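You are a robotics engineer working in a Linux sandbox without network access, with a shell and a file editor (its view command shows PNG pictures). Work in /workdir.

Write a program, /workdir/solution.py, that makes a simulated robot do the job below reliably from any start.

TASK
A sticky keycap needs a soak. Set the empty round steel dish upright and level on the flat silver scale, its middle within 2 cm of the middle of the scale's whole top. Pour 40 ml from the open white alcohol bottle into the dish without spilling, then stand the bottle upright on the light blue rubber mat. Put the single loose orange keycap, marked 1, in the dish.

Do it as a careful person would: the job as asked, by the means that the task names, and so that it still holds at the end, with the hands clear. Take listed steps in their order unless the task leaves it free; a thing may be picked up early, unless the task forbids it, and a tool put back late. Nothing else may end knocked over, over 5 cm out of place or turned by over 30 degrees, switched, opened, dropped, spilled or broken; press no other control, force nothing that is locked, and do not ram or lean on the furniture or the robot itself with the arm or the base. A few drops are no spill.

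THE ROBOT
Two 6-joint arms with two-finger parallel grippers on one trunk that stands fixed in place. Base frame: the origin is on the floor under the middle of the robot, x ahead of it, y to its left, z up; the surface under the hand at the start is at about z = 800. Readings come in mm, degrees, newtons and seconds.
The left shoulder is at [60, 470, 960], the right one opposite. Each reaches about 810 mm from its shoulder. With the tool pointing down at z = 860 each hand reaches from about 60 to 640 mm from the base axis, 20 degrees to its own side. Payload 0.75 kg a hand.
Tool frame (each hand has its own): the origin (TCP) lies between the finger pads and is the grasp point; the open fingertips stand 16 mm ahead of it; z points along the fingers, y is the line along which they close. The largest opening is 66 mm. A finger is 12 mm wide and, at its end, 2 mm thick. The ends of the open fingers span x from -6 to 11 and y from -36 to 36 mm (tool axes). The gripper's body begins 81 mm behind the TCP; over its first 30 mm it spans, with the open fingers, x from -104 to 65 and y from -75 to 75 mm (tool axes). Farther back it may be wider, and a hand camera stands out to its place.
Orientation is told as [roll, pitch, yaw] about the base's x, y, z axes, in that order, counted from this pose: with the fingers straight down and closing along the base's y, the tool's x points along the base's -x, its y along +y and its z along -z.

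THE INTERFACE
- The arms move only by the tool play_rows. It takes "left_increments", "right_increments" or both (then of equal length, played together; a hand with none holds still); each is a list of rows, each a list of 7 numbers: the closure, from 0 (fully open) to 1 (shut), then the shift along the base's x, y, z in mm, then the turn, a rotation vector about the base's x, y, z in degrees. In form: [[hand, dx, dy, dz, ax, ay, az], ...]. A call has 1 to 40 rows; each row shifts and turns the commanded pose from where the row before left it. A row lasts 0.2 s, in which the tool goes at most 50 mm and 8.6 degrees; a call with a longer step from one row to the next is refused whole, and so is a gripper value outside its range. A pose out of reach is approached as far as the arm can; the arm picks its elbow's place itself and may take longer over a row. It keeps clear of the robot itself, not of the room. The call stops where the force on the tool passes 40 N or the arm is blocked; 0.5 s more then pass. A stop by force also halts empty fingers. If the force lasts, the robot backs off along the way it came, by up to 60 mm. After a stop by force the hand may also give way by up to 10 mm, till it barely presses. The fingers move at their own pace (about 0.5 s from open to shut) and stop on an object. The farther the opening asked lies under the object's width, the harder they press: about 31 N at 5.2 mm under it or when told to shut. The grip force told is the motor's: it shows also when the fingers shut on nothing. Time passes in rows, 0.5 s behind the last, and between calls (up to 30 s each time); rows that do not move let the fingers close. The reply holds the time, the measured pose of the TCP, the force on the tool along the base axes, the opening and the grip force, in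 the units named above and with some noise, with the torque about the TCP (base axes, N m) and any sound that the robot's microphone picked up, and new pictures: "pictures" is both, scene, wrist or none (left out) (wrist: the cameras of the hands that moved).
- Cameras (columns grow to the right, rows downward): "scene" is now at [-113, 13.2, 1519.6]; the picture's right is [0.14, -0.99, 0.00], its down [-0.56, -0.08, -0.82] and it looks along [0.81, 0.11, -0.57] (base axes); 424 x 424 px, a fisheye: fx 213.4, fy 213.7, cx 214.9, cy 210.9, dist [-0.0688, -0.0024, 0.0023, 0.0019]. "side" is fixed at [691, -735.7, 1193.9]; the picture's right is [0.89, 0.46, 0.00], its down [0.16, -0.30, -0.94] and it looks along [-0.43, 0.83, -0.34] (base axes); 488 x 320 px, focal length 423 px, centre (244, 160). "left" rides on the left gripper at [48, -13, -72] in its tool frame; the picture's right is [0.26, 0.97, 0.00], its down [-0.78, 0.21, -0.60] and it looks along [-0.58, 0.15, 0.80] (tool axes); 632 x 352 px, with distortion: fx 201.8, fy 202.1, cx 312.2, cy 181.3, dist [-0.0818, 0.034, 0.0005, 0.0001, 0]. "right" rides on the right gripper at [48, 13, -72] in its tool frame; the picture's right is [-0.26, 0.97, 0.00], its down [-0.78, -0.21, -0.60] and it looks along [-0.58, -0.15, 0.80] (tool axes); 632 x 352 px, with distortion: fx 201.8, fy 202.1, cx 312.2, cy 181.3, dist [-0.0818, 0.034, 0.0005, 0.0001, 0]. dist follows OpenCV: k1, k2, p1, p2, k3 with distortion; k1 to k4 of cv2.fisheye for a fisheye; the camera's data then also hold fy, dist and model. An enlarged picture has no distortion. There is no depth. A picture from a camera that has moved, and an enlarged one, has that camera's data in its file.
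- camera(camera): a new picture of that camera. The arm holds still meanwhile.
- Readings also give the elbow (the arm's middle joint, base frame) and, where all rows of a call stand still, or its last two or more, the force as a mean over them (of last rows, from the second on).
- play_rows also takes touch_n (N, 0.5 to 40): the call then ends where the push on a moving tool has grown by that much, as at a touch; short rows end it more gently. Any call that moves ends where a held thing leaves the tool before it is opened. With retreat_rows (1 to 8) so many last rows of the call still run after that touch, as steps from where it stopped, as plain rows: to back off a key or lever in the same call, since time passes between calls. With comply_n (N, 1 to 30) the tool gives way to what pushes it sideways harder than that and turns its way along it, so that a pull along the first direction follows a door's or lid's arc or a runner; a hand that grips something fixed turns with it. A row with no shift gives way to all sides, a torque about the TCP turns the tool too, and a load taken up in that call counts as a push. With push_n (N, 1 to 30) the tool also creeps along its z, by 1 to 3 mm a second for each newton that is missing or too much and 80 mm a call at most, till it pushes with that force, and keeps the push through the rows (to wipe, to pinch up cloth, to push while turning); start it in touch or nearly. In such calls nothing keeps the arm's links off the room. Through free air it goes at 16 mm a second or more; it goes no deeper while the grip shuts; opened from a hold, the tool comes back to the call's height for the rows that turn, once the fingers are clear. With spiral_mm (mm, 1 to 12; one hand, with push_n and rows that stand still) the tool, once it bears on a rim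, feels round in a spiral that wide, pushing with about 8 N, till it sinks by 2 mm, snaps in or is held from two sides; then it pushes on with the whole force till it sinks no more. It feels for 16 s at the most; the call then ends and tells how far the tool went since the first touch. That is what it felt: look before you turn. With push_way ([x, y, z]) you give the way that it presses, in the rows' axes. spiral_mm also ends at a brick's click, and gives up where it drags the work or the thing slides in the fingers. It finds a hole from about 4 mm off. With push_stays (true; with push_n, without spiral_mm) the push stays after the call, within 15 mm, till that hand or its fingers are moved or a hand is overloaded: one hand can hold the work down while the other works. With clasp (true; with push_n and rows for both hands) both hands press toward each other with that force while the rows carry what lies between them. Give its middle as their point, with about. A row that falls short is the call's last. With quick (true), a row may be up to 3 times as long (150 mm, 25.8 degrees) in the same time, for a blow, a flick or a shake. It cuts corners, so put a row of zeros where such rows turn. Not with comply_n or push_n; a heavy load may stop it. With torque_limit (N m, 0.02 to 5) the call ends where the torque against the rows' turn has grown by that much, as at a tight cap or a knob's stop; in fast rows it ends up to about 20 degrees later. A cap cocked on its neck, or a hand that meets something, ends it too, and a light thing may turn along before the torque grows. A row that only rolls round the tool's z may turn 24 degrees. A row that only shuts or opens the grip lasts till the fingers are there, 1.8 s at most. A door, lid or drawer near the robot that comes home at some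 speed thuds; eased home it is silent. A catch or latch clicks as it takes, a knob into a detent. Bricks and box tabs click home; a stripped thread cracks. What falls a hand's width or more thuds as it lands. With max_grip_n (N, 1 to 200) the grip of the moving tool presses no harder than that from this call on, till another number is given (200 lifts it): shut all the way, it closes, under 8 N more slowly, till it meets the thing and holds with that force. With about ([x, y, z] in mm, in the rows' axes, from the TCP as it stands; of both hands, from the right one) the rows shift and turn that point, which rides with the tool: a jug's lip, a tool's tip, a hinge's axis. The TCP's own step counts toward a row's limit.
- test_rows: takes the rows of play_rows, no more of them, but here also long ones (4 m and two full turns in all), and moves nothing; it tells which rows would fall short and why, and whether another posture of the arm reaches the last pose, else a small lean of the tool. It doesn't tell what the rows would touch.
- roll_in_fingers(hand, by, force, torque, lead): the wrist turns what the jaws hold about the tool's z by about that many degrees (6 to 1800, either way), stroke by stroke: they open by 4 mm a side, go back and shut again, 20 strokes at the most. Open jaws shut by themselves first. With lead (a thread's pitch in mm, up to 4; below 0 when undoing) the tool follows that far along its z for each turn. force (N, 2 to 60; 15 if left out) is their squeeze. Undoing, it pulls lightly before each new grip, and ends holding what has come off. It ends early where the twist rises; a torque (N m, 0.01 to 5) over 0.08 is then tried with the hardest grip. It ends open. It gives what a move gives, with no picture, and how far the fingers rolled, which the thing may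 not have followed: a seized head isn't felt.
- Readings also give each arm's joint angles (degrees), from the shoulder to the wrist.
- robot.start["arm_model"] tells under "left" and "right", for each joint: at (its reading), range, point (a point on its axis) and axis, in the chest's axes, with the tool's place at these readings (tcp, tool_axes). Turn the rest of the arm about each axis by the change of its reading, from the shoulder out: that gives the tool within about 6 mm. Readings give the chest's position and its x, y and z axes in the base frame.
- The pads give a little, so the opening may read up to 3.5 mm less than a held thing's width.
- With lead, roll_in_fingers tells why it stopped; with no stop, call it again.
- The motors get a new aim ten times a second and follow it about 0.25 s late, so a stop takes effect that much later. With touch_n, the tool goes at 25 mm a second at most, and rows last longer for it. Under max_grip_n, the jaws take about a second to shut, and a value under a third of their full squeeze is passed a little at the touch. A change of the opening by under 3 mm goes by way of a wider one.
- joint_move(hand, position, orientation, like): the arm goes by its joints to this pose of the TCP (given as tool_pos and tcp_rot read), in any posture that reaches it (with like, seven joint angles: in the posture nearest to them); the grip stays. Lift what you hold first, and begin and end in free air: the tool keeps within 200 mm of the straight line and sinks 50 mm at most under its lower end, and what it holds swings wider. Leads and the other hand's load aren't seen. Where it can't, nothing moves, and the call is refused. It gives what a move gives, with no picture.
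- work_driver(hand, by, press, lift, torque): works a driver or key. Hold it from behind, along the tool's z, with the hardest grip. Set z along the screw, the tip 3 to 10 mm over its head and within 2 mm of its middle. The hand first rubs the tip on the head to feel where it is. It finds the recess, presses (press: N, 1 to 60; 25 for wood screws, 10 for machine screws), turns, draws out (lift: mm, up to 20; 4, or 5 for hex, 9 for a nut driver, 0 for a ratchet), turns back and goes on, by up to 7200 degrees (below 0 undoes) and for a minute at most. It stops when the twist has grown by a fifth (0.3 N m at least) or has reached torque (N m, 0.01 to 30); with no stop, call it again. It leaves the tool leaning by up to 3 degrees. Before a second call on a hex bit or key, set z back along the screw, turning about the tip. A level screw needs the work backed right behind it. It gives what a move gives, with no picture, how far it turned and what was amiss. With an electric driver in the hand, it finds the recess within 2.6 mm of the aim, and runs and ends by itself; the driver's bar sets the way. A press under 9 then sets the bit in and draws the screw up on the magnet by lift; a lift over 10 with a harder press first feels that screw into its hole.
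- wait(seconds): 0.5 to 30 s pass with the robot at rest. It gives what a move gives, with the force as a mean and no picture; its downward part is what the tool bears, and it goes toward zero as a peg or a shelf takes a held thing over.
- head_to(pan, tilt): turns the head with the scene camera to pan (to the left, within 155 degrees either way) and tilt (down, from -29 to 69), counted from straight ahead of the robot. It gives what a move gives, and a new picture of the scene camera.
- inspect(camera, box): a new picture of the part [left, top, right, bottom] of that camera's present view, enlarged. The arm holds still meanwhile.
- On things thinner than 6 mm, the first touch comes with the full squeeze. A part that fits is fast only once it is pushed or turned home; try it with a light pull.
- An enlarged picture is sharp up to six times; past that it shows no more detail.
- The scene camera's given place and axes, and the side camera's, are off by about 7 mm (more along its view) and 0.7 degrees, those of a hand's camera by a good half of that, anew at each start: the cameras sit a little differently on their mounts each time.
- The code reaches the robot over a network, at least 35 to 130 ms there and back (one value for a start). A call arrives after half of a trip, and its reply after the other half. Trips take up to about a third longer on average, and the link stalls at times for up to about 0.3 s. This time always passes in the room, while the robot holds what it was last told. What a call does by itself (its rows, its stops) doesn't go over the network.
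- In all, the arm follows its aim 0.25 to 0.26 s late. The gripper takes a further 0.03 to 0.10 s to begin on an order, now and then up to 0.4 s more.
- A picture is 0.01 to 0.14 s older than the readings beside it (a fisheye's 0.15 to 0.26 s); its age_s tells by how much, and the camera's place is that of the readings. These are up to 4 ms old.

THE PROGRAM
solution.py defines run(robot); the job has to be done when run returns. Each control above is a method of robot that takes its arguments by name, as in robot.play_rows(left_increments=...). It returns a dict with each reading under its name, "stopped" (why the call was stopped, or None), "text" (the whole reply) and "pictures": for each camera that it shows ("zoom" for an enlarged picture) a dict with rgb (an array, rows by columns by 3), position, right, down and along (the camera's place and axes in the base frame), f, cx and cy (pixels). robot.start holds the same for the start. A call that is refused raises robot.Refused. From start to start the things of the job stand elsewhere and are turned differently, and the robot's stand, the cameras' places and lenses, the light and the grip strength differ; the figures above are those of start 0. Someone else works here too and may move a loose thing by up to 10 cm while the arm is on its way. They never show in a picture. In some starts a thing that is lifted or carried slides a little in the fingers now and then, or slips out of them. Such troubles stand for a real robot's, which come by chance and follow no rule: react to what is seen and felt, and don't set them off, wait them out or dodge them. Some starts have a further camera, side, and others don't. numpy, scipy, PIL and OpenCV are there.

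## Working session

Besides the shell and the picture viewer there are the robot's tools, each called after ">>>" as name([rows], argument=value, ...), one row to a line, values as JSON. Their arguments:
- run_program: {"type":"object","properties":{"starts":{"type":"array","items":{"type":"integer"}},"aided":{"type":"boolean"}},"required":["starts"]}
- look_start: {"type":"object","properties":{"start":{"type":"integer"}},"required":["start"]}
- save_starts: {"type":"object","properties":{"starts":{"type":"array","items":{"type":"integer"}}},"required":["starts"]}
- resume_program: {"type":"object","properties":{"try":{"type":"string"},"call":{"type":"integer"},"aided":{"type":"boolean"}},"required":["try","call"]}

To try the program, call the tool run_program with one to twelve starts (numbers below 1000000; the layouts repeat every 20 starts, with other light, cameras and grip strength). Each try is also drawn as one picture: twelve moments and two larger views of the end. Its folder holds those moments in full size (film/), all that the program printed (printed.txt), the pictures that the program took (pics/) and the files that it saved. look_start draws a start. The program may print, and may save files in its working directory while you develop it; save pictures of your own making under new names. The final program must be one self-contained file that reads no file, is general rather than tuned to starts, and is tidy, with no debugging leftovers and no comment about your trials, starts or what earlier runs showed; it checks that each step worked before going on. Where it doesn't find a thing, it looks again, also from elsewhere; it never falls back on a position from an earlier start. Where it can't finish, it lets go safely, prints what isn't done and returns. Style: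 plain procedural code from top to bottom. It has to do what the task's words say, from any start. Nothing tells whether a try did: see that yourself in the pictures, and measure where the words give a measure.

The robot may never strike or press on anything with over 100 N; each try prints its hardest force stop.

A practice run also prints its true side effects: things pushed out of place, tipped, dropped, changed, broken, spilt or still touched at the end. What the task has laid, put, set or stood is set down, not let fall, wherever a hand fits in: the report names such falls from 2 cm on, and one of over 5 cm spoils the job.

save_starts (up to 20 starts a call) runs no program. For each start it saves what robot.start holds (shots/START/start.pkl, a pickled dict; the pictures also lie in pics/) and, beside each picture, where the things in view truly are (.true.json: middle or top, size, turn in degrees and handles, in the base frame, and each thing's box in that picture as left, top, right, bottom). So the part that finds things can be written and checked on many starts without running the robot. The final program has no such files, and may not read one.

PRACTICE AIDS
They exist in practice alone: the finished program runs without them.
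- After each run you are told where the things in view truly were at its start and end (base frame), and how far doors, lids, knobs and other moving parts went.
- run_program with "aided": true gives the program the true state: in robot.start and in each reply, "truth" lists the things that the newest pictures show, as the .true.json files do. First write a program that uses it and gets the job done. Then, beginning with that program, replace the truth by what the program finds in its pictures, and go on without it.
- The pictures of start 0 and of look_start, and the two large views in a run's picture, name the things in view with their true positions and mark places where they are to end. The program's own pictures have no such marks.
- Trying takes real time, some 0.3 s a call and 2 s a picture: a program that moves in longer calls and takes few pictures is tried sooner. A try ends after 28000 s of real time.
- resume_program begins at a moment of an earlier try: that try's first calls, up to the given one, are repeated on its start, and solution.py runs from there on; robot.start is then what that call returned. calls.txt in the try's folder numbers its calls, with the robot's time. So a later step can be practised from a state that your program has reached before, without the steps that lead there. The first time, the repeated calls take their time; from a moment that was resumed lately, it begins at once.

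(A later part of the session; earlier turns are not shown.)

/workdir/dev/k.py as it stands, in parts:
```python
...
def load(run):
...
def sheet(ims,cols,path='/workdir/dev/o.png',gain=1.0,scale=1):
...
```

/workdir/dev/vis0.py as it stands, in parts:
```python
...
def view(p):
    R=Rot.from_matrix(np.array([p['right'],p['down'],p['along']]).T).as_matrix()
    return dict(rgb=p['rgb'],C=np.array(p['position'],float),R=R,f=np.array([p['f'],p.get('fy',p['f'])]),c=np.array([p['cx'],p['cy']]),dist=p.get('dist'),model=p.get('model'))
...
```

```bash
cd /workdir && cat src/b_find.py src/z_debug.py dev/build.sh dev/ed.py dev/k.py dev/rep.sh dev/sum.sh dev/ends.py dev/m3.py
```

```text
# ---------------------------------------------------------------- finding the things

def scale_points(scale, local):
    """Points given on the scale's top (x away from its display, y to the left) in the base frame."""
    local = np.asarray(local, float)
    return at(scale, SCALE_TOP) + local[..., :1] * heading(scale[2]) + local[..., 1:2] * heading(scale[2] + 90)


def on_scale(scale, points):
    local = (points[..., :3] - at(scale, 0)) @ turn(UP * scale[2])
    return np.all(np.abs(local[..., :2]) < np.array(SCALE_SIZE) / 2, axis=-1)


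def find_scale(views):
    """The scale's middle and heading (x, y, angle): a bright slab with a dark display at one end."""
    step = 3.0
    rgb, points = from_above(views, SCALE_TOP, step=step)
    level = np.clip(brightness(rgb) - np.median(brightness(rgb[rgb.any(-1)])), 0, 0.6) / 0.6
    level *= rgb.min(-1) > 0.68 * rgb.max(-1)
    x, y = np.mgrid[-50:51, -50:51] * step
    found = (0, None)
    for angle in range(0, 360, 5):
        along, across = np.tensordot([heading(angle)[:2], heading(angle + 90)[:2]], [x, y], 1)
        beyond = np.maximum(abs(along) - SCALE_SIZE[0] / 2, abs(across) - SCALE_SIZE[1] / 2)
        display = (abs(along - DISPLAY_AT) < DISPLAY_SIZE[0] / 2) & (abs(across) < DISPLAY_SIZE[1] / 2)
        slab, border = (beyond < 0) & (beyond > -15), (beyond > 0) & (beyond < 12)
        kernel = slab / slab.sum() - border / border.sum() - 0.15 * display / display.sum()
        _, score, _, (j, i) = cv2.minMaxLoc(correlate(level, kernel))
        if score > found[0]:
            found = (score, np.r_[points[i, j, :2], angle])
    return found[1] if found[0] > 0.4 else None


def fit_scale(views, scale, loose):
    """Refines the scale by its edges. With loose, its known size also tells the camera's error."""
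    places, outward = [], []
    for axis, side in itertools.product((0, 1), (1, -1)):
        out = side * np.eye(2)[axis]
        for t in np.arange(-SCALE_SIZE[1 - axis] / 2 + 22, SCALE_SIZE[1 - axis] / 2 - 20, 4):
            places.append(out * SCALE_SIZE[axis] / 2 + t * np.eye(2)[1 - axis])
            outward.append(out)
    places, outward = np.array(places), np.array(outward)
    values = np.r_[scale, np.zeros(6)]
    for reach in (14, 4, 2):
        offsets = np.arange(-reach, reach, 0.25)
        points = scale_points(values[:3], places[:, None] + outward[:, None] * offsets[:, None])
        grey = paint([shifted(view, values[3:]) for view in views], points).mean(-1)
        fall = -np.gradient(cv2.GaussianBlur(grey, (9, 1), 2), axis=1)
        edges = points[np.arange(len(places)), fall.argmax(1)]
        directions = (edges - views[0]["place"] - values[3:6]) @ turn(values[6:])

        def misses(v):
            seen = on_level(shifted(views[0], v[3:]), directions @ turn(v[6:]).T, SCALE_TOP)
            normals = scale_points(v[:3], outward) - at(v, SCALE_TOP)
            miss = ((seen - scale_points(v[:3], places)) * normals).sum(1)
            return np.r_[miss, v[3:] / ([1, 1, 7, 0.7, 0.7, 0.1] if loose else 1e-4)]

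        fit = least_squares(misses, values, loss="cauchy", f_scale=reach / 6)
        values = fit.x
    good = np.mean(np.abs(fit.fun[:len(places)]) < 1) > 0.55
    return (values[:3], values[3:]) if good else (None, None)


def find_dish(views, floor, box=MAP_BOX, least=0.55):
    """The middle of the foot of the dish, standing upright at this height, or None."""
    rgb, points = from_above(views, floor + DISH_HEIGHT, box, 1.0)
    field = edge_field(rgb, 1.0)
    y, x = np.mgrid[-40:41, -40:41]
    sectors = []
    for middle in range(0, 360, 60):
        band = np.exp(-(np.hypot(x, y) - DISH_RADIUS) ** 2 / 2) * (np.cos(np.arctan2(y, x) - np.radians(middle)) > 0.86)
        kernel = band * np.exp(2j * np.arctan2(y, x)) / band.sum()
        sectors.append(correlate(field.real, kernel.real) + correlate(field.imag, kernel.imag))
    colourless = (rgb.min(-1) > 0.6 * rgb.max(-1)).astype(np.float32)
    score = np.sort(sectors, axis=0)[1:4].mean(0) * cv2.blur(colourless, (45, 45))
    _, quality, _, (j, i) = cv2.minMaxLoc(score)
    rim = heading(np.arange(0, 360, 3))[:, 1::-1] * DISH_RADIUS
    tries = neighbours(np.zeros((1, 2)), 0.25, [8, 8])
    dj, di = tries[outline_score(field, tries[:, None] + rim + [j, i]).argmax()]
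    DEBUG.update(dish=round(quality, 2), last=round(quality, 2))  #DBG
    return at(points[i, j] + [di, dj, 0], floor) if quality > least else None


def blueness(rgb):
    return (rgb[..., 2] - rgb[..., :2].mean(-1)) / (rgb.sum(-1) + 30)


def bottle_scores(view, feet, axes, sigma):
    """Rates poses of the bottle by its outline, mouth, foot and blue ring."""
    field, blue = edge_field(view["rgb"], sigma), blur(blueness(view["rgb"]), sigma)
    heights = np.arange(BOTTLE_PROFILE[0][0], BOTTLE_PROFILE[-1][0], 3.0)
    radii = np.interp(heights, *np.transpose(BOTTLE_PROFILE))
    arc, circle = heading(np.linspace(-70, 70, 13)).T[:2], heading(np.arange(0, 360, 15)).T[:2]
    feet, axes = feet[:, None], axes[:, None]
    rise = ((view["place"] - feet) * axes).sum(-1)
    toward = view["place"] - feet - rise[..., None] * axes
    distance, toward = np.linalg.norm(toward, axis=-1), unit(toward)
    across = np.cross(axes, toward)

    def pixels(*values):
        height, radius, cos, sin = (np.asarray(value)[..., None] for value in values)
        return project(view, feet + height * axes + radius * (cos * toward + sin * across))

    cos = np.clip((radii + np.gradient(radii, heights) * (rise - heights)) / distance, -0.8, 0.8)
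    sides = sum(outline_score(field, pixels(heights, radii, cos, s * np.sqrt(1 - cos ** 2))) for s in (1, -1))
    mouth = outline_score(field, pixels(BOTTLE_HEIGHT, NECK_RADIUS - 1, *circle))
    foot = outline_score(field, pixels(1.5, BOTTLE_RADIUS - 1, *arc))
    ring, neck, slope = (sample(blue, pixels(RING_HEIGHT + rise, radius, *arc))
                         for rise, radius in [(0, RING_RADIUS), (7, NECK_RADIUS), (-7, RING_RADIUS + 3.5)])
    return 0.25 * sides + 0.1 * (mouth + foot) + 0.4 * np.tanh((ring - np.maximum(neck, slope)) / 0.1).mean(-1)


def fit_bottle(views, pose, spans):
    """The bottle's pose near a guess, and the fit's quality.

    Spans bound the search: three shifts of its ring, and its leans toward x and y, all in its own axes.
    """
    leads, ring = np.zeros((1, 5)), pose[:3] @ [0, 0, RING_HEIGHT, 1]
    stages = [(2, [99, 99, 99, 0, 0]), (2, [2, 2, 2, 99, 99]), (1, 1), (1, 1), (0.5, 0.5)]
    for step, limits in stages:
        tries = neighbours(leads, step, np.round(np.minimum(spans, limits) / step))
        axes = unit(np.c_[np.radians(tries[:, 3:]), np.ones(len(tries))]) @ pose[:3, :3].T
        feet = ring + tries[:, :3] @ pose[:3, :3].T - RING_HEIGHT * axes
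        sigmas = [max(0.8, 0.5 * step * view["f"][0] / np.linalg.norm(ring - view["place"])) for view in views]
        scores = np.mean([bottle_scores(view, feet, axes, sigma) for view, sigma in zip(views, sigmas)], axis=0)
        leads = tries[np.argsort(-scores)[:16]]
    return pose_of(feet[scores.argmax()], pose[:3, :3] @ turn([-leads[0, 4], leads[0, 3], 0])), scores.max()


def fit_near_bottle(view, pose, spans):
    """The same for a hand's view. So near, the ring may lie beyond the picture, and the rest counts for more."""
    pose, quality = fit_bottle([view], pose, spans)
    ring = (UP * RING_HEIGHT + RING_RADIUS * heading(np.arange(0, 360, 30))) @ pose[:3, :3].T + pose[:3, 3]
    return pose, quality * (1 if inside(view, project(view, ring)).min() > 2 else 1.7)


def find_bottle(views, floor, box=MAP_BOX):
    """The foot of the upright bottle, or None. Thin blue lines are tried as its ring."""
    rgb, points = from_above(views, floor + RING_HEIGHT, box)
    lines = cv2.morphologyEx(blur(blueness(rgb), 0.8), cv2.MORPH_TOPHAT, np.ones((9, 9), np.uint8))
    y, x = np.mgrid[-24:25, -24:25] * MAP_STEP
    band = np.exp(-(np.hypot(x, y) - RING_RADIUS) ** 2 / 4)
    rings = correlate(lines, band / band.sum())
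    fits = []
    for _ in range(5):
        _, _, _, (j, i) = cv2.minMaxLoc(rings)
        cv2.circle(rings, (j, i), 30, 0, -1)
        fits.append(fit_bottle([best_view(views, points[i, j])], pose_of(at(points[i, j], floor)), [6, 6, 0, 0, 0]))
    pose, quality = max(fits, key=lambda fit: fit[1])
    DEBUG.update(bottle=[round(float(f[1]), 2) for f in fits])  #DBG
    return pose[:3, 3] if quality > 0.45 else None


def orangeness(rgb):
    red, green, blue = np.moveaxis(rgb, -1, 0)
    return np.minimum(red - 1.15 * green, 2.5 * (green - blue)) / (red + 20)


def resting(place, axes):
    """The pose of the keycap's open side when it is turned so, with its lowest corner at this place's height."""
    return pose_of(place - UP * (KEY_CORNERS @ axes[2]).min(), axes)


def keycap_pose(keycap):
    return resting(keycap[:3], turn(UP * keycap[3]) @ turn([0, keycap[4], 0]))


def fit_keycap(view, middle, tilts=KEY_TILTS):
    """The keycap near a guess, and by how many mm its outline misses that of the orange patch."""
    centre, mm = project(view, middle + UP * 5), np.linalg.norm(view["place"] - middle) / view["f"][0]
    half = int(24 / mm) + 4
    patch = cv2.resize(cv2.getRectSubPix(view["rgb"], (2 * half + 1,) * 2, tuple(centre)), (192, 192))
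    count, labels, stats, _ = cv2.connectedComponentsWithStats(np.uint8(orangeness(blur(patch, 1)) > 0.06))
    if count < 2:
        return None, np.inf
    pixels = np.argwhere(labels == 1 + stats[1:, cv2.CC_STAT_AREA].argmax())[:, ::-1]
    ways = heading(np.arange(0, 360, 15))[:, :2].T
    extents = (((pixels - 95.5) * (2 * half + 1) / 192 + centre) @ ways).max(0)
    fits = []
    for tilt, angle in itertools.product(tilts, range(0, 360, 45)):
        def misses(v):
            pose = keycap_pose(np.array([v[0], v[1], middle[2], v[2], tilt]))
            outline = (project(view, KEY_CORNERS @ pose[:3, :3].T + pose[:3, 3]) @ ways).max(0)
            return np.r_[(outline - extents) * mm + v[3], v[3]]

        if angle < 90 or tilt == ON_ITS_SIDE:
            fit = least_squares(misses, [middle[0], middle[1], angle, 0], x_scale=[1, 1, 6, 1], ftol=1e-3)
            fits.append((np.array([*fit.x[:2], middle[2], fit.x[2], tilt]), np.sqrt(np.mean(fit.fun ** 2))))
    DEBUG.update(keyfits=[round(float(min([f[1] for f in fits if f[0][4] == t], default=9)), 2) for t in (0, 105, 180)])  #DBG
    return min(fits, key=lambda fit: fit[1])


def find_keycap(views, floor, box=MAP_BOX):
    """The lone orange keycap (x, y, height of its ground, heading, tilt toward that heading), or None."""
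    rgb, points = from_above(views, floor + 5, box)
    mask = cv2.morphologyEx(np.uint8(orangeness(blur(rgb, 0.8)) > 0.1), cv2.MORPH_CLOSE, np.ones((5, 5)))
    count, labels, stats, _ = cv2.connectedComponentsWithStats(mask)
    fits = []
    for label in range(1, count):
        if 90 < stats[label, cv2.CC_STAT_AREA] * MAP_STEP ** 2 < 900:
            middle = points[labels == label].mean(0)
            fits.append(fit_keycap(best_view(views, middle), at(middle, floor)))
    DEBUG.update(keycap=[round(float(f[1]), 2) for f in fits], last=([round(float(f[1]), 2) for f in fits], DEBUG.get("keyfits")))  #DBG
    keycap, miss = min(fits, key=lambda fit: fit[1], default=(None, np.inf))
    return keycap if miss < 1.5 else None


def keycap_in_dish(views, dish):
    """Whether a reddish patch lies within the rim; the liquid dulls the keycap's orange."""
    rgb, points = from_above(views, dish[2] + DISH_HEIGHT, around(dish, DISH_RADIUS))
    red, green, _ = blur(rgb, 1.0)[np.linalg.norm((points - dish)[..., :2], axis=-1) < DISH_RADIUS - 2].T
    redness = (red - green) / (red + green + 20)
    LOG("redness", [int((redness > np.median(redness) + t).sum() * MAP_STEP ** 2) for t in (0.03, 0.06, 0.1)])  #DBG
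    return (redness > np.median(redness) + 0.06).sum() * MAP_STEP ** 2 > 60


def mat_room(views):
    """Places on the light blue mat, and how much bare mat lies around each."""
    step = 2.0
    rgb, points = from_above(views, MAT_TOP, step=step)
    rgb = blur(rgb, 0.8)
    rgb = rgb / np.median(rgb[rgb.min(-1) > 5], axis=0)
    red, green, blue = np.moveaxis(rgb, -1, 0)
    mask = np.uint8((blue > 1.3 * red) & (green > 1.15 * red) & (blue > 1.05 * green) & (blue > 1.1))
    count, labels, stats, _ = cv2.connectedComponentsWithStats(mask)
    if count < 2 or stats[1:, cv2.CC_STAT_AREA].max() * step ** 2 < 15000:
        return None
    mat = np.uint8(labels == 1 + stats[1:, cv2.CC_STAT_AREA].argmax())
    room = cv2.distanceTransform(cv2.morphologyEx(mat, cv2.MORPH_CLOSE, np.ones((3, 3))), cv2.DIST_L2, 5) * step
    DEBUG.update(mat=room)  #DBG
    return points[room > 0], room[room > 0]


def on_mat(mat, place, margin):
    outline = cv2.boxPoints(cv2.minAreaRect(np.float32(mat[0][:, :2])))
    return cv2.pointPolygonTest(outline, (float(place[0]), float(place[1])), True) > margin


def digit_cell(view, scale, middle, size):
    """The darkness of the display around the place of one digit."""
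    x, y = np.meshgrid(np.arange(21, -22, -1) * size / 2, np.arange(17, -18, -1) * size / 2, indexing="ij")
    return -blur(brightness(paint([view], scale_points(scale, np.dstack([x + DIGITS_AT, y + middle])))), 1.0)


def read_display(view, scale):
    """The grams that the loaded scale shows in two or three digits, or None."""
    ink = np.float32([[" .+#".index(mark) for mark in row] for row in DIGIT_SHAPES])
    shapes = [cv2.resize(ink[:, 9 * digit:9 * digit + 8], (24, 33)) for digit in range(10)]
    for size, middles in [(0.9, [20.5, 9.6, -1.3]), (1, [16.3, 4.3])]:
        cells = [digit_cell(view, scale, middle, size) for middle in middles]
        fits = np.array([[cv2.matchTemplate(cell, shape, cv2.TM_CCOEFF_NORMED).max() for shape in shapes]
                         for cell in cells])
        DEBUG.update(fits=np.sort(fits, axis=1)[:, -2:])  #DBG
        if fits.max(1).min() > 0.8:
            return int("".join(map(str, fits.argmax(1))))
    return None
import pickle, time  #DBG
np.set_printoptions(precision=1, suppress=True, linewidth=220)  #DBG
DEBUG = {}  #DBG
KEEP = []  #DBG
def LOG(*a):  #DBG
    with open("log.txt", "a") as f: print(*[("%.2f" % x) if isinstance(x, (float, np.floating)) else x for x in a], file=f)  #DBG
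def SAVE(tag, **k):  #DBG
    def small(v):  #DBG
        if isinstance(v, dict) and "rgb" in v: return dict(v, rgb=v["rgb"].astype(np.uint8))  #DBG
        if isinstance(v, list): return [small(x) for x in v]  #DBG
        return v  #DBG
    with open("keep.pkl", "ab") as f: pickle.dump((tag, {n: small(v) for n, v in k.items()}), f)  #DBG
def TRUTH(bot, name):  #DBG
    for t in bot.truth:  #DBG
        if t["name"] == name: return t["centre"], t.get("tilt"), t.get("foot_top_z")  #DBG
def DROP(bot, hand, goal): pass  #DBG
#!/bin/sh
cd /workdir
if [ "$1" = final ]; then cat src/[a-y]_*.py | grep -v '#DBG$' > solution.py; else cat src/*.py $1 > solution.py; fi
python3 -c "import ast;ast.parse(open('solution.py').read())" && wc -l solution.py
def sub(path, a, b):
    s=open(path).read(); assert s.count(a)==1, (path,a,s.count(a)); open(path,'w').write(s.replace(a,b))
def between(path, a, b, new):
    s=open(path).read(); i=s.index(a); j=s.index(b,i); open(path,'w').write(s[:i]+new+s[j:])
A,B,C,D=['/workdir/src/%s.py'%n for n in('a_head','b_find','c_arm','d_job')]
import pickle,glob,sys,time
exec(''.join(open(f).read() for f in sorted(glob.glob('/workdir/src/*.py'))))
def load(run):
    d=glob.glob(f'/workdir/runs/{run}*')[0]; out=[]
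    with open(d+'/keep.pkl','rb') as f:
        while True:
            try: tag,k=pickle.load(f)
            except EOFError: return out
            def big(v):
                if isinstance(v,dict) and 'rgb' in v: return dict(v,rgb=v['rgb'].astype(np.float32))
                if isinstance(v,list): return [big(x) for x in v]
                return v
            out.append(SimpleNamespace(tag=tag,**{n:big(v) for n,v in k.items()}))
def sheet(ims,cols,path='/workdir/dev/o.png',gain=1.0,scale=1):
    ims=[np.clip(np.asarray(i,float)*gain,0,255).astype(np.uint8) for i in ims]
    ims=[np.dstack([i]*3) if i.ndim==2 else i for i in ims]
    h=max(i.shape[0] for i in ims); w=max(i.shape[1] for i in ims)
    ims=[np.pad(i,((0,h-i.shape[0]+2),(0,w-i.shape[1]+2),(0,0))) for i in ims]
    while len(ims)%cols: ims.append(ims[0]*0)
    im=np.vstack([np.hstack(ims[i:i+cols]) for i in range(0,len(ims),cols)])
    if scale!=1: im=cv2.resize(im,None,fx=scale,fy=scale,interpolation=cv2.INTER_CUBIC if scale>1 else cv2.INTER_AREA)
    cv2.imwrite(path,im[...,::-1])
def draw(view,pts,col=(255,0,0),im=None):
    im=view['rgb'].copy() if im is None else im
    for u,v in project(view,pts).reshape(-1,2):
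        if 0<=u<im.shape[1]-1 and 0<=v<im.shape[0]-1: im[int(round(v)),int(round(u))]=col
    return im
#!/bin/sh
for d in /workdir/runs/$1*; do echo "$(basename $d) $(grep -E 'GRAMS|POURED|TROUBLE|METER end' $d/log.txt | sed 's/the commanded pose is now the measured one//' | cut -c1-130 | paste -s -d'|')"; done
#!/bin/sh
# usage: sum.sh RUN pattern
for d in /workdir/runs/$1*; do echo "== $d"; grep -E "$2" $d/log.txt | cut -c1-${3:-170}; done
exec(open('/workdir/dev/k.py').read())
import json,os
ims=[]
for d in sorted(glob.glob('/workdir/runs/%s_*'%sys.argv[1]),key=lambda s:int(s.split('start')[-1])):
    F=sorted(glob.glob(d+'/pics/*_zoom.png'),key=lambda s:int(s.split('/')[-1].split('_')[0]))[-11:]
    V=[]
    for f in F:
        j=json.load(open(f.replace('.png','.json'))); j['rgb']=cv2.imread(f)[...,::-1]
        if j['position'][2]>1300 and j['f']<2000: V.append(view_of(j))
    s=find_scale(V)
    rgb,_=from_above(V,818,(s[0]-125,s[1]-235,s[0]+400,s[1]+125),1.2)
    im=np.ascontiguousarray(np.clip(rgb[::-1,::-1]*1.15,0,255).astype(np.uint8))
    cv2.putText(im,d.split('start')[-1],(200,420),0,0.8,(255,255,0),2)
    ims.append(im)
sheet(ims,6)
exec(open('/workdir/dev/k.py').read())
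import json
corners=np.array(FINGER_OUTLINE)
edges=np.vstack([np.linspace(corners[i],corners[i+1],n+2)[1:-1] for i,n in [(0,20),(2,10),(3,20)]])
def own(f,hand):
    j=json.load(open(f.replace('.png','.json'))); j['rgb']=cv2.imread(f)[...,::-1]; v=view_of(j)
    s=SIDE[hand]; ax=np.array([[0.2588*s,0.9659,0],[-0.7765,0.208*s,-0.5948],[-0.5745,0.1539*s,0.8039]]).T
    return dict(v,place=np.array([48,-13.*s,-72]),axes=Rotation.from_matrix(ax).as_matrix())
def ms(views,mode):
    leads=np.zeros((1,3))
    for sigma,step,count in [(2.5,2,8),(1.5,0.8,2),(0.8,0.2,2)]:
        tries,scores=neighbours(leads,step,[count]*3),0
        for view in views:
            g=view['rgb'].mean(-1)
            level={'log':lambda:brightness(view['rgb'])/0.6,'lin':lambda:g/np.median(g[:150])/0.5,'sqrt':lambda:np.sqrt(g/np.median(g[:150]))/0.3}[mode]()
            level=blur(level.astype(np.float32),sigma)
            for side in (1,-1):
                pixels=project(view,edges*[1,side,1]-tries[:,None])
                outward=unit(np.gradient(pixels,axis=1))[...,::-1]*[-side,side]*sigma
                scores+=np.tanh(sample(level,pixels+outward)-sample(level,pixels-outward)).mean(1)/2/len(views)
        leads=tries[np.argsort(-scores)[:40]]
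    return leads[0],scores.max()
if __name__=='__main__':
  for d in sorted(glob.glob('/workdir/runs/%s*'%sys.argv[1])):
    for hand in SIDE:
        f=sorted(glob.glob(d+'/pics/*_%s.png'%hand),key=lambda s:int(s.split('/')[-1].split('_')[0]))[:2]
        V=[own(x,hand) for x in f]
        res=[ms(V[1:],'log'),ms(V[1:],'lin'),ms(V[:1],'lin'),ms(V,'lin')]
        dev=max(np.linalg.norm(r[0]-res[-1][0]) for r in res)
        print(d[-3:],hand[0],*['%s %.2f'%r for r in res],'<<<<' if dev>2 else '',flush=True)
```

```bash
cd /workdir && python3 dev/ends.py 028 && grep -nE "in hand|watch|TROUBLE|METER|POURED|take bottle|spot|check dish" runs/028_start98/log.txt | cut -c1-230 | head -90
```

```text
101:take bottle 0 [257.5 -66.4 800. ] [257.5 -67.9 801. ] 0.85
104:take bottle 1 [257.5 -67.9 801. ] [256.5 -66.4 801. ] 0.81
108:take bottle 2 [256.5 -66.4 801. ] [256.5 -66.9 800.5] 0.72
110:in hand [ 7.6  1.  60.4] -54.50 0.73 true None shift [ 1.6 -1.  -1.4] False
116:in hand [ 5.8  1.3 87.6] -51.50 0.70 true None shift [22.1 -0.5 16.4] False
117:TROUBLE the bottle has slid in the fingers
122:in hand [ 5.9  0.8 88.1] -51.50 0.67 true None shift [0.4 0.5 0.3] True
126:in hand [ 6.4  0.8 88.1] -51.50 0.68 true None shift [ 0.3 -0.  -0.4] True
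130:in hand [ 6.1  0.8 88.1] -52.00 0.65 true None shift [-0.3 -0.   0.4] True
134:in hand [ 6.1  0.3 88.1] -52.00 0.65 true None shift [ 0.   0.5 -0. ] True
151:take bottle 0 [255.1 -61.3 800. ] [254.6 -61.3 800.5] 0.81
154:take bottle 1 [254.6 -61.3 800.5] [254.1 -61.3 800.5] 0.83
158:take bottle 2 [254.1 -61.3 800.5] [253.6 -62.3 799.5] 0.70
160:in hand [ 8.2  0.5 61.8] -53.50 0.76 true None shift [ 3.6 -0.5 -1.7] False
166:in hand [ 8.6  0.5 61.8] -54.00 0.76 true None shift [-0. -0.  0.] False
170:in hand [ 8.   0.6 61. ] -55.00 0.73 true None shift [-1.7 -0.5  0.6] False
174:in hand [ 8.7  0.5 61.8] -54.00 0.73 true None shift [ 1.7  0.5 -0.7] False
178:in hand [ 8.8  0.5 62.6] -53.00 0.73 true None shift [ 1.4 -0.  -0.2] False
182:in hand [ 8.1  1.  61.4] -55.00 0.74 true None shift [-2.7 -0.5  1.1] False
186:in hand [ 8.4  0.5 62.6] -53.00 0.73 true None shift [ 2.4  0.5 -0.8] False
190:in hand [ 7.7  1.  61.3] -54.50 0.72 true None shift [-2.4 -0.5  0.7] False
194:in hand [ 8.3  0.5 62.1] -53.50 0.72 true None shift [ 1.7  0.5 -0.6] False
198:in hand [13.5  0.7 63.3] -52.50 0.69 true None shift [ 4.8 -1.  -3.9] False
202:in hand [13.   0.7 62.8] -52.50 0.72 true None shift [-0.7 -0.   0.1] False
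206:in hand [13.   0.7 63.3] -52.50 0.73 true None shift [0.4 0.  0.3] False
210:in hand [14.4  1.2 63.2] -50.00 0.71 true None shift [ 2.5 -1.  -2.5] False
214:in hand [13.8  1.3 62.4] -51.00 0.69 true None shift [-1.7 -0.5  0.5] False
218:in hand [14.4  0.8 62.8] -50.50 0.70 true None shift [ 1.   0.5 -0.5] False
222:in hand [14.4  1.3 62.8] -50.50 0.70 true None shift [ 0.  -0.5  0. ] False
224:in hand [14.4  1.3 62.8] -50.50 0.70 true None shift [0. 0. 0.] False
226:watch [ 5.1  3.8 -5.9  0.6 -2.  -0. ] 0.76 est [ 74.6 -50.1 889.7] 1.89 true None 0
228:check dish near [-0.5 -0.8  0. ] 0.93
229:check dish [-0.5 -0.8  0. ] 0.93
231:in hand [16.4  0.7 64.7] -45.50 0.76 true None shift [ 6.5  1.1 -2.4] False
233:watch [ 3.9  8.6  8.4  1.6 -1.3  1.9] 0.49 est [ 49.8 -32.6 914.3] 43.44 true None 0
234:check dish near [-1.2 -4.5  0. ] 0.68
235:check dish [-1.2 -4.5  0. ] 0.68
237:in hand [16.   1.6 64.5] -45.00 0.74 true None shift [ 0.  -0.5  0. ] False
239:watch [-1.4 -0.5  4.2 -1.7 -0.3 -1.8] 0.43 est [ 50.9 -35.2 899.9] 56.40 true None 0
240:check dish near [-1.5 -4.5  0. ] 0.58
241:check dish [-1.5 -4.5  0. ] 0.58
243:in hand [16.5  1.1 64.3] -42.50 0.74 true None shift [ 2.1  0.5 -1.4] False
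245:watch [ 3.7 -8.2 -5.   4.1 -0.2  5.6] 0.42 est [ 52.2 -55.7 882.6] 56.40 true None 0
246:check dish near [-0.5  1.   0. ] 0.45
247:check dish [-0.5  1.   0. ] 0.45
249:in hand [17.6  1.1 65.1] -42.00 0.76 true None shift [ 1.8  0.  -0.3] False
251:watch [-1.8  9.4  3.5 -1.7  0.3 -2.9] 0.46 est [ 54.5 -25.8 893.1] 63.34 true None 0
252:check dish near [-1.5 -4.2  0. ] 0.78
253:check dish [-1.5 -4.2  0. ] 0.78
255:in hand [16.7  1.1 65. ] -41.50 0.76 true None shift [-0.4 -0.   0.3] False
257:watch [-1.2  0.3  2.4 -0.8 -0.7 -0.4] 0.48 est [ 52.1 -38.9 881.2] 66.63 true None 0
258:check dish near [-1.2 -4.2  0. ] 0.64
259:check dish [-1.2 -4.2  0. ] 0.64
261:in hand [16.6  1.1 65.1] -42.00 0.76 true None shift [-0.4 -0.   0.3] False
263:watch [ 0.2  1.3 -1.5  0.6  0.4  0.7] 0.46 est [ 54.7 -41.8 879.1] 68.62 true None 0
264:check dish near [-1.2 -4.   0. ] 0.63
265:check dish [-1.2 -4.   0. ] 0.63
267:in hand [16.6  1.1 65.1] -42.00 0.76 true None shift [0. 0. 0.] False
269:watch [-1.4  0.2  1.1 -0.4 -0.  -1. ] 0.49 est [ 53.2 -38.  880.1] 72.22 true None 0
270:check dish near [-1. -4.  0.] 0.58
271:check dish [-1. -4.  0.] 0.58
273:in hand [17.1  1.1 65.1] -42.00 0.76 true None shift [ 0.4  0.  -0.3] False
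275:watch [-0.3  1.2  0.3 -0.3 -0.2 -0.4] 0.51 est [ 55.9 -39.3 881.1] 75.44 true None 0
276:check dish near [-0.8 -6.   0. ] 0.62
277:check dish [-0.8 -6.   0. ] 0.62
278:METER end [303] 303.70
281:POURED 0
282:spot [584. -48. 803.] 48.00
288:in hand [17.3  1.1 62.8] -38.00 0.67 true None shift [ 1.9 -0.  -3.1] False
292:in hand [17.4  1.  63.1] -37.50 0.65 true None shift [0.7 0.5 0.1] False
296:in hand [17.9  1.  63.1] -37.50 0.67 true None shift [ 0.4  0.  -0.3] False
300:in hand [17.9  0.5 63.1] -37.50 0.66 true None shift [-0.   0.5 -0. ] False
304:in hand [17.4  1.  63. ] -37.00 0.67 true None shift [ 0.  0. -0.] False
308:in hand [17.9  0.5 63.1] -37.50 0.66 true None shift [-0. -0.  0.] False
312:in hand [16.9  1.  63. ] -37.00 0.66 true None shift [-0.4 -0.   0.3] False
316:in hand [17.8  1.  63.3] -38.00 0.70 true None shift [ 0.  -0.5 -0. ] False
320:in hand [17.9  0.5 63.6] -37.50 0.69 true None shift [0.7 0.5 0.1] False
324:in hand [17.3  0.5 63.8] -38.00 0.70 true None shift [-0.8 -0.   0.6] False
328:in hand [16.6  1.1 63.5] -39.00 0.69 true None shift [-1.5 -1.   0.5] False
332:in hand [16.7  0.6 63.9] -38.50 0.70 true None shift [0.7 0.5 0.1] False
336:in hand [17.9  0.5 63.6] -37.50 0.69 true None shift [ 1.6  0.5 -1.2] False
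340:in hand [17.8  1.  63.7] -38.00 0.69 true None shift [-0.4 -0.5  0.3] False
344:in hand [16.7  1.  63.4] -38.50 0.69 true None shift [-1.5 -0.   0.5] False
348:in hand [17.4  1.  63.6] -37.50 0.70 true None shift [ 1.5  0.  -0.5] False
350:in hand [17.4  0.5 63.1] -37.50 0.70 true None shift [-0.3  0.5 -0.4] False
352:watch [ 1.6  1.5  0.   0.5 -0.2 -0. ] 0.55 est [ 232.1 -173.8  895.8] 1.47 true None 0
355:in hand [17.3  1.  63.7] -38.00 0.69 true None shift [-0.1 -0.5  0.7] False
357:watch [ 1.2 -1.   1.  -0.4 -0.9  0. ] 0.54 est [ 230.9 -173.3  884.6] 1.30 true None 0
376:take bottle 0 [585.5 -48.  800. ] [582.5 -47.  802.5] 0.73
379:take bottle 0 [582.5 -47.  802.5] [582.5 -47.5 802.5] 0.84
```

View /workdir/dev/o.png

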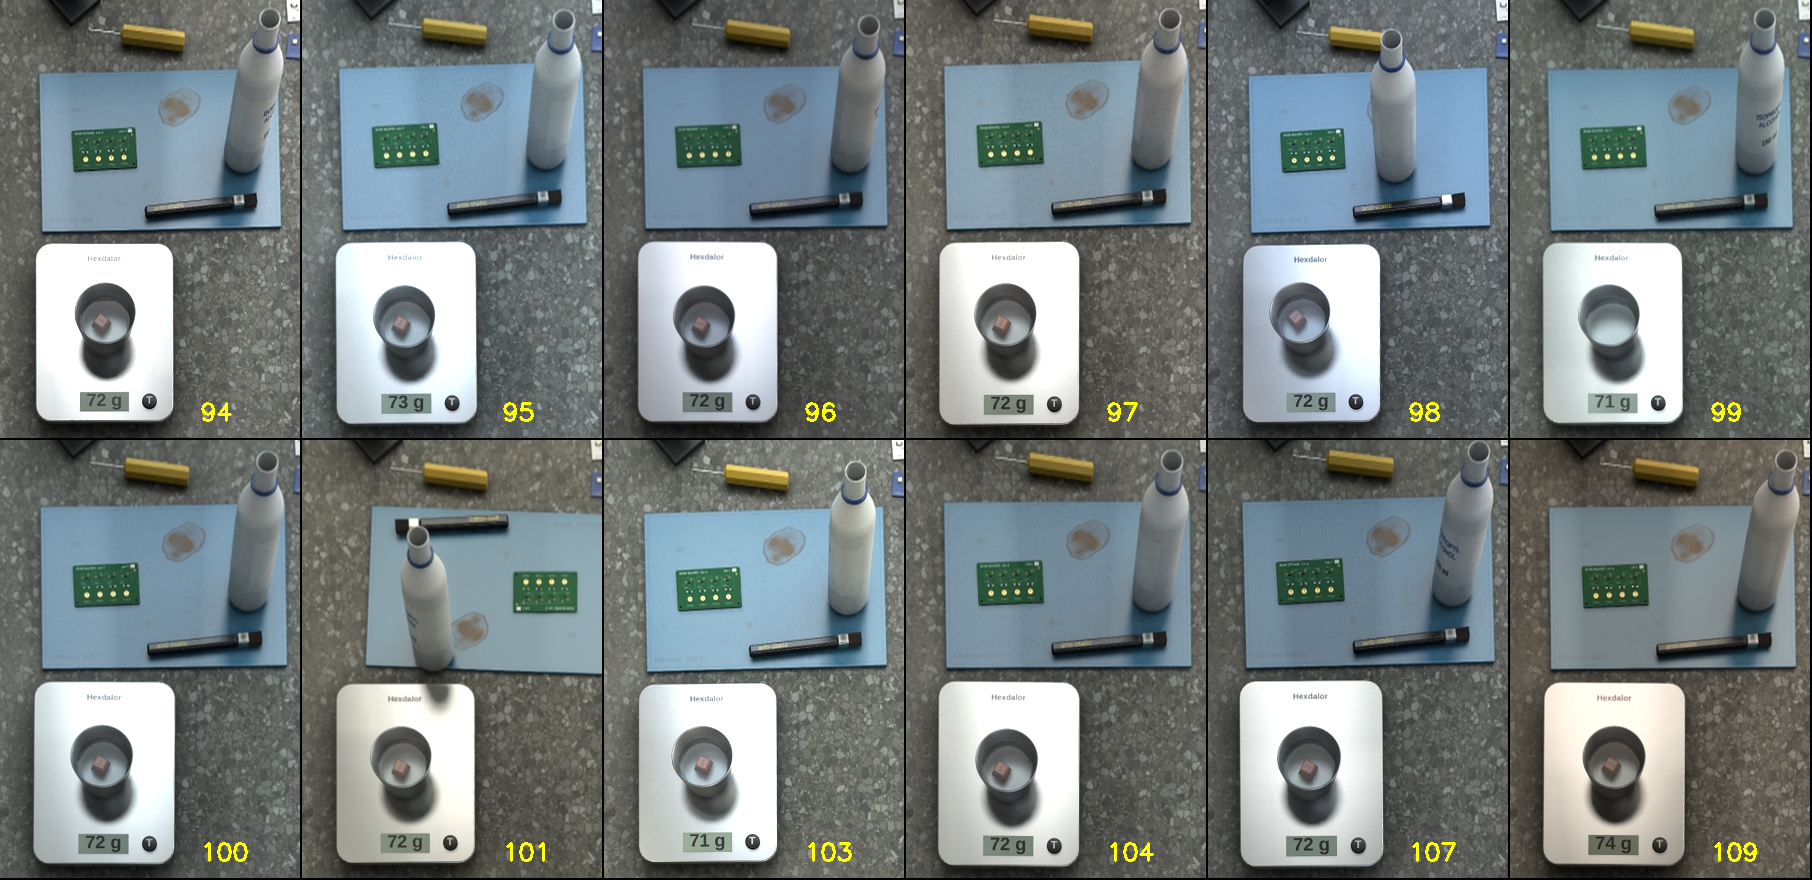

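```bash
cd /workdir && sed -n 160,281p runs/028_start98/log.txt | grep -vE "check dish|look" | cut -c1-200; cat > dev/w98.py <<'E'
exec(open('/workdir/dev/k.py').read())
K=[k for k in load('028_start98') if k.tag=='watch']
ims=[]
for k in K[:9]:
    ims.append(cv2.resize(k.view['rgb'],(400,400))); 
for k in K[:9]:
    ims.append(cv2.resize(k.head['rgb'],(400,400))); 
sheet([ims[i] for i in (0,1,3,8,9,10,12,17)],4,gain=1.2)
E
python3 dev/w98.py
```

```text
in hand [ 8.2  0.5 61.8] -53.50 0.76 true None shift [ 3.6 -0.5 -1.7] False
left fingers 66.00 66.00 0.10
swing lowest 985.62 room 21.91
left t 202.00 rows 33 to [390.4 311.2 910. ] miss [-1.2 -1.8 -8.9 -0.4  1.9  0.1] F [ 3.9 -0.9  7.9] j [-12.   7. 116. -32.  59. 109.] w 66.00 
right t 203.60 rows 4 to [253.3 -53.7 894. ] miss [ 0.8 -1.  -1.8 -0.1  0.4  0.1] F [ -1.2  -1.1 -11.2] j [  48.   14.  125.   97.   40. -129.] w 46.00 
in hand [ 8.6  0.5 61.8] -54.00 0.76 true None shift [-0. -0.  0.] False
carry [255.4 -59.7 832. ] off [ 2.4 -0.8 -1.6 -0.9 -0.1 -0.2] true None
right t 207.10 rows 2 to [255.4 -51.6 894.1] miss [ 2.1  0.5  1.4  0.2 -0.5 -0.5] F [ 0.5  1.1 -3.5] j [  47.   15.  125.   98.   41. -129.] w 46.00 
in hand [ 8.   0.6 61. ] -55.00 0.73 true None shift [-1.7 -0.5  0.6] False
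carry [257.5 -58.1 832. ] off [ 2.   0.3  2.5 -0.9 -0.1 -0.4] true None
right t 210.60 rows 2 to [261.8 -47.3 893.2] miss [-3.5 -1.7 -2.7 -0.2  0.4 -0. ] F [-9.2 -8.   2. ] j [  47.   16.  124.   99.   41. -131.] w 46.00 
in hand [ 8.7  0.5 61.8] -54.00 0.73 true None shift [ 1.7  0.5 -0.7] False
carry [263.8 -53.2 832. ] off [-3.5 -1.  -3.7  0.8  0.1 -0. ] true None
right t 214.40 rows 3 to [272.  -38.7 894. ] miss [-0.8  0.2 -0.3  0.1  0.1  0.2] F [-8.8 -9.3  1.7] j [  47.   17.  120.   96.   40. -126.] w 46.00 
in hand [ 8.8  0.5 62.6] -53.00 0.73 true None shift [ 1.4 -0.  -0.2] False
carry [274.  -45.4 832. ] off [-0.1  1.8 -0.8  1.1  0.   0.1] true None
right t 218.10 rows 3 to [285.5 -28.  894.9] miss [-0.6  0.3  0.8  0.2  0.3  0.2] F [-8.9 -9.2  2.4] j [  47.   19.  116.   92.   39. -121.] w 46.00 
in hand [ 8.1  1.  61.4] -55.00 0.74 true None shift [-2.7 -0.5  1.1] False
carry [287.5 -35.  832. ] off [ 1.   0.1  2.2 -2.  -0.4 -0. ] true None
right t 221.80 rows 3 to [301.4 -16.1 893.6] miss [-0.5 -2.2 -2.6 -0.6 -0.1  0.1] F [-9.6 -8.7  4.1] j [  46.   22.  112.   93.   41. -122.] w 46.00 
in hand [ 8.4  0.5 62.6] -53.00 0.73 true None shift [ 2.4  0.5 -0.8] False
carry [303.7 -22.6 832. ] off [-1.  -0.7 -3.7  1.5  0.3  0.1] true None
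right t 225.80 rows 4 to [320.   -1.7 894.7] miss [ 0.5  0.9 -0.1  0.2  0.  -0.1] F [ -9.5 -11.2   1.5] j [  46.   25.  106.   86.   39. -114.] w 46.00 
in hand [ 7.7  1.  61.3] -54.50 0.72 true None shift [-2.4 -0.5  0.7] False
carry [321.7  -8.7 832. ] off [ 2.1  1.   2.1 -1.5 -0.4 -0.2] true None
right t 229.40 rows 3 to [338.7  12.4 893.4] miss [-1.5 -0.3 -0.4 -0.3  0.4 -0.1] F [-12.2  -9.    1.7] j [  45.   28.  101.   87.   40. -113.] w 46.00 
in hand [ 8.3  0.5 62.1] -53.50 0.72 true None shift [ 1.7  0.5 -0.6] False
carry [340.7   5.9 832. ] off [-2.1  0.5 -1.3  0.5  0.6 -0.1] true None
right t 233.30 rows 4 to [358.2  28.  894.2] miss [-1.5 -0.9 -1.   0.4  0.1  0.2] F [-11.8 -11.3   2.2] j [  45.   31.   95.   82.   40. -107.] w 44.50 
in hand [13.5  0.7 63.3] -52.50 0.69 true None shift [ 4.8 -1.  -3.9] False
carry [359.7  20.5 832. ] off [-0.6 -2.7 -3.3  1.6  1.1 -0.4] true None
right t 237.20 rows 4 to [375.7  47.2 895.5] miss [ 1.2  0.2 -1.9 -0.4 -0.2 -0. ] F [-11.3 -12.7   1.9] j [  46.   35.   87.   75.   39. -100.] w 44.50 
in hand [13.   0.7 62.8] -52.50 0.72 true None shift [-0.7 -0.   0.1] False
carry [377.7  34.4 832. ] off [ 1.7  0.7 -1.2 -0.3 -0.3 -0.1] true None
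right t 241.00 rows 3 to [392.   59.4 894.9] miss [ 0.5 -0.4 -1.9 -0.2  0.1  0. ] F [-13.7 -11.6   1.7] j [ 46.  38.  81.  71.  40. -95.] w 44.50 
in hand [13.   0.7 63.3] -52.50 0.73 true None shift [0.4 0.  0.3] False
carry [393.9  46.9 832. ] off [-0.4 -3.1  4.1 -0.2  1.2 -0.9] true None
right t 244.60 rows 3 to [405.7  70.  895.4] miss [ 0.2 -0.1  0.9 -0.   0.3 -0.2] F [-13.8 -13.9   1.7] j [ 46.  42.  75.  68.  40. -93.] w 44.50 
in hand [14.4  1.2 63.2] -50.00 0.71 true None shift [ 2.5 -1.  -2.5] False
carry [407.4  57.3 832. ] off [-0.2  1.5  0.6  2.4  1.  -0.1] true None
right t 248.40 rows 3 to [415.2  79.3 895.2] miss [ 0.5  0.5 -1.1 -0.  -0.1 -0.2] F [-15.  -15.2   1.1] j [ 46.  44.  69.  60.  41. -84.] w 44.50 
in hand [13.8  1.3 62.4] -51.00 0.69 true None shift [-1.7 -0.5  0.5] False
carry [417.5  65.1 832. ] off [ 0.2  0.3  0.2 -1.   0.2 -0.2] true None
right t 252.00 rows 2 to [421.6  83.6 894.4] miss [-0.8  0.3 -0.1 -0.2 -0.1  0.2] F [-15.6 -14.5   1.4] j [ 46.  45.  67.  61.  41. -85.] w 44.50 
in hand [14.4  0.8 62.8] -50.50 0.70 true None shift [ 1.   0.5 -0.5] False
carry [423.8  70.  832. ] off [-0.7  0.2 -0.3  0.3 -0.1  0.3] true None
right t 255.50 rows 2 to [424.2  85.9 894.8] miss [-1.6 -1.1 -0.4  0.3  0.2  0. ] F [-15.8 -16.1   1.1] j [ 46.  46.  65.  59.  41. -83.] w 44.50 
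in hand [14.4  1.3 62.8] -50.50 0.70 true None shift [ 0.  -0.5  0. ] False
carry [425.9  71.6 832. ] off [-1.2  0.1 -0.3  0.2  0.3 -0. ] true None
in hand [14.4  1.3 62.8] -50.50 0.70 true None shift [0. 0. 0.] False
watch [ 5.1  3.8 -5.9  0.6 -2.  -0. ] 0.76 est [ 74.6 -50.1 889.7] 1.89 true None 0
right t 262.60 rows 3 to [423.7  85.8 904.8] miss [ 0.5 -0.7 -2.1 -0.2  0.1  0.2] F [ 2.2  2.7 -9.1] j [ 46.  45.  65.  57.  44. -79.] w 44.50 
right t 267.30 rows 19 to [400.2 103.  897.8] miss [-0.3 -1.8  1.9 -1.2 -0.1  2.4] F [-2.1 -6.4  2.1] j [ 61.  42.  63. -14.  37. -38.] w 44.20 
in hand [16.4  0.7 64.7] -45.50 0.76 true None shift [ 6.5  1.1 -2.4] False
watch [ 3.9  8.6  8.4  1.6 -1.3  1.9] 0.49 est [ 49.8 -32.6 914.3] 43.44 true None 0
right t 272.90 rows 7 to [405.6 101.6 887.1] miss [ 0.  -0.9  0.5 -0.2  0.   0.4] F [ -9.8 -24.5  -0.9] j [ 65.  48.  56. -32.  49. -26.] w 44.20 
in hand [16.   1.6 64.5] -45.00 0.74 true None shift [ 0.  -0.5  0. ] False
watch [-1.4 -0.5  4.2 -1.7 -0.3 -1.8] 0.43 est [ 50.9 -35.2 899.9] 56.40 true None 0
right t 277.80 rows 3 to [407.3  99.2 880.3] miss [-0.8 -1.2 -3.7 -0.2  0.3 -0.1] F [2.9 6.2 2.9] j [ 65.  48.  60. -37.  46. -24.] w 44.20 
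in hand [16.5  1.1 64.3] -42.50 0.74 true None shift [ 2.1  0.5 -1.4] False
watch [ 3.7 -8.2 -5.   4.1 -0.2  5.6] 0.42 est [ 52.2 -55.7 882.6] 56.40 true None 0
right t 283.20 rows 6 to [409.3  98.6 876.3] miss [ 0.6  2.1  3.9  0.5 -0.2  0.5] F [-11.1 -30.6  -0.8] j [ 68.  61.  35. -40.  67. -26.] w 44.20 
in hand [17.6  1.1 65.1] -42.00 0.76 true None shift [ 1.8  0.  -0.3] False
watch [-1.8  9.4  3.5 -1.7  0.3 -2.9] 0.46 est [ 54.5 -25.8 893.1] 63.34 true None 0
right t 287.90 rows 3 to [410.1  99.  872. ] miss [-1.  -0.9 -2.3 -0.2  0.3 -0. ] F [11.9 32.2 -6.7] j [ 68.  55.  48. -45.  59. -21.] w 44.20 
in hand [16.7  1.1 65. ] -41.50 0.76 true None shift [-0.4 -0.   0.3] False
watch [-1.2  0.3  2.4 -0.8 -0.7 -0.4] 0.48 est [ 52.1 -38.9 881.2] 66.63 true None 0
right t 292.30 rows 2 to [411.   97.5 868.2] miss [ 0.2 -2.2  1.5 -0.1  0.1  0. ] F [1.  2.8 3.8] j [ 68.  56.  49. -48.  59. -20.] w 44.20 
in hand [16.6  1.1 65.1] -42.00 0.76 true None shift [-0.4 -0.   0.3] False
watch [ 0.2  1.3 -1.5  0.6  0.4  0.7] 0.46 est [ 54.7 -41.8 879.1] 68.62 true None 0
right t 297.00 rows 3 to [411.8  96.8 868.1] miss [-1.1  1.2  0.6  0.4 -0.2  0.2] F [ -9.3 -25.6   1.4] j [ 69.  57.  48. -51.  61. -20.] w 44.20 
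in hand [16.6  1.1 65.1] -42.00 0.76 true None shift [0. 0. 0.] False
watch [-1.4  0.2  1.1 -0.4 -0.  -1. ] 0.49 est [ 53.2 -38.  880.1] 72.22 true None 0
right t 301.60 rows 3 to [412.6  96.3 869.1] miss [ 0.9  0.2  1.1 -0.  -0.1 -0.1] F [3.3 7.1 1.6] j [ 69.  57.  49. -54.  60. -19.] w 44.20 
in hand [17.1  1.1 65.1] -42.00 0.76 true None shift [ 0.4  0.  -0.3] False
watch [-0.3  1.2  0.3 -0.3 -0.2 -0.4] 0.51 est [ 55.9 -39.3 881.1] 75.44 true None 0
METER end [303] 303.70
right t 309.00 rows 11 to [402.3 104.3 892.7] miss [ 0.5  0.9 -2.1  0.5  0.9 -1. ] F [ 5.5 13.  -7.2] j [ 64.  49.  53. -26.  52. -28.] w 44.20 
right t 314.00 rows 21 to [423.7  88.6 907.1] miss [-1.3  2.1  3.6 -0.5  0.9 -2.7] F [-6.9 -5.1  1.7] j [ 47.  47.  55.  41.  51. -62.] w 44.20 
POURED 0
```

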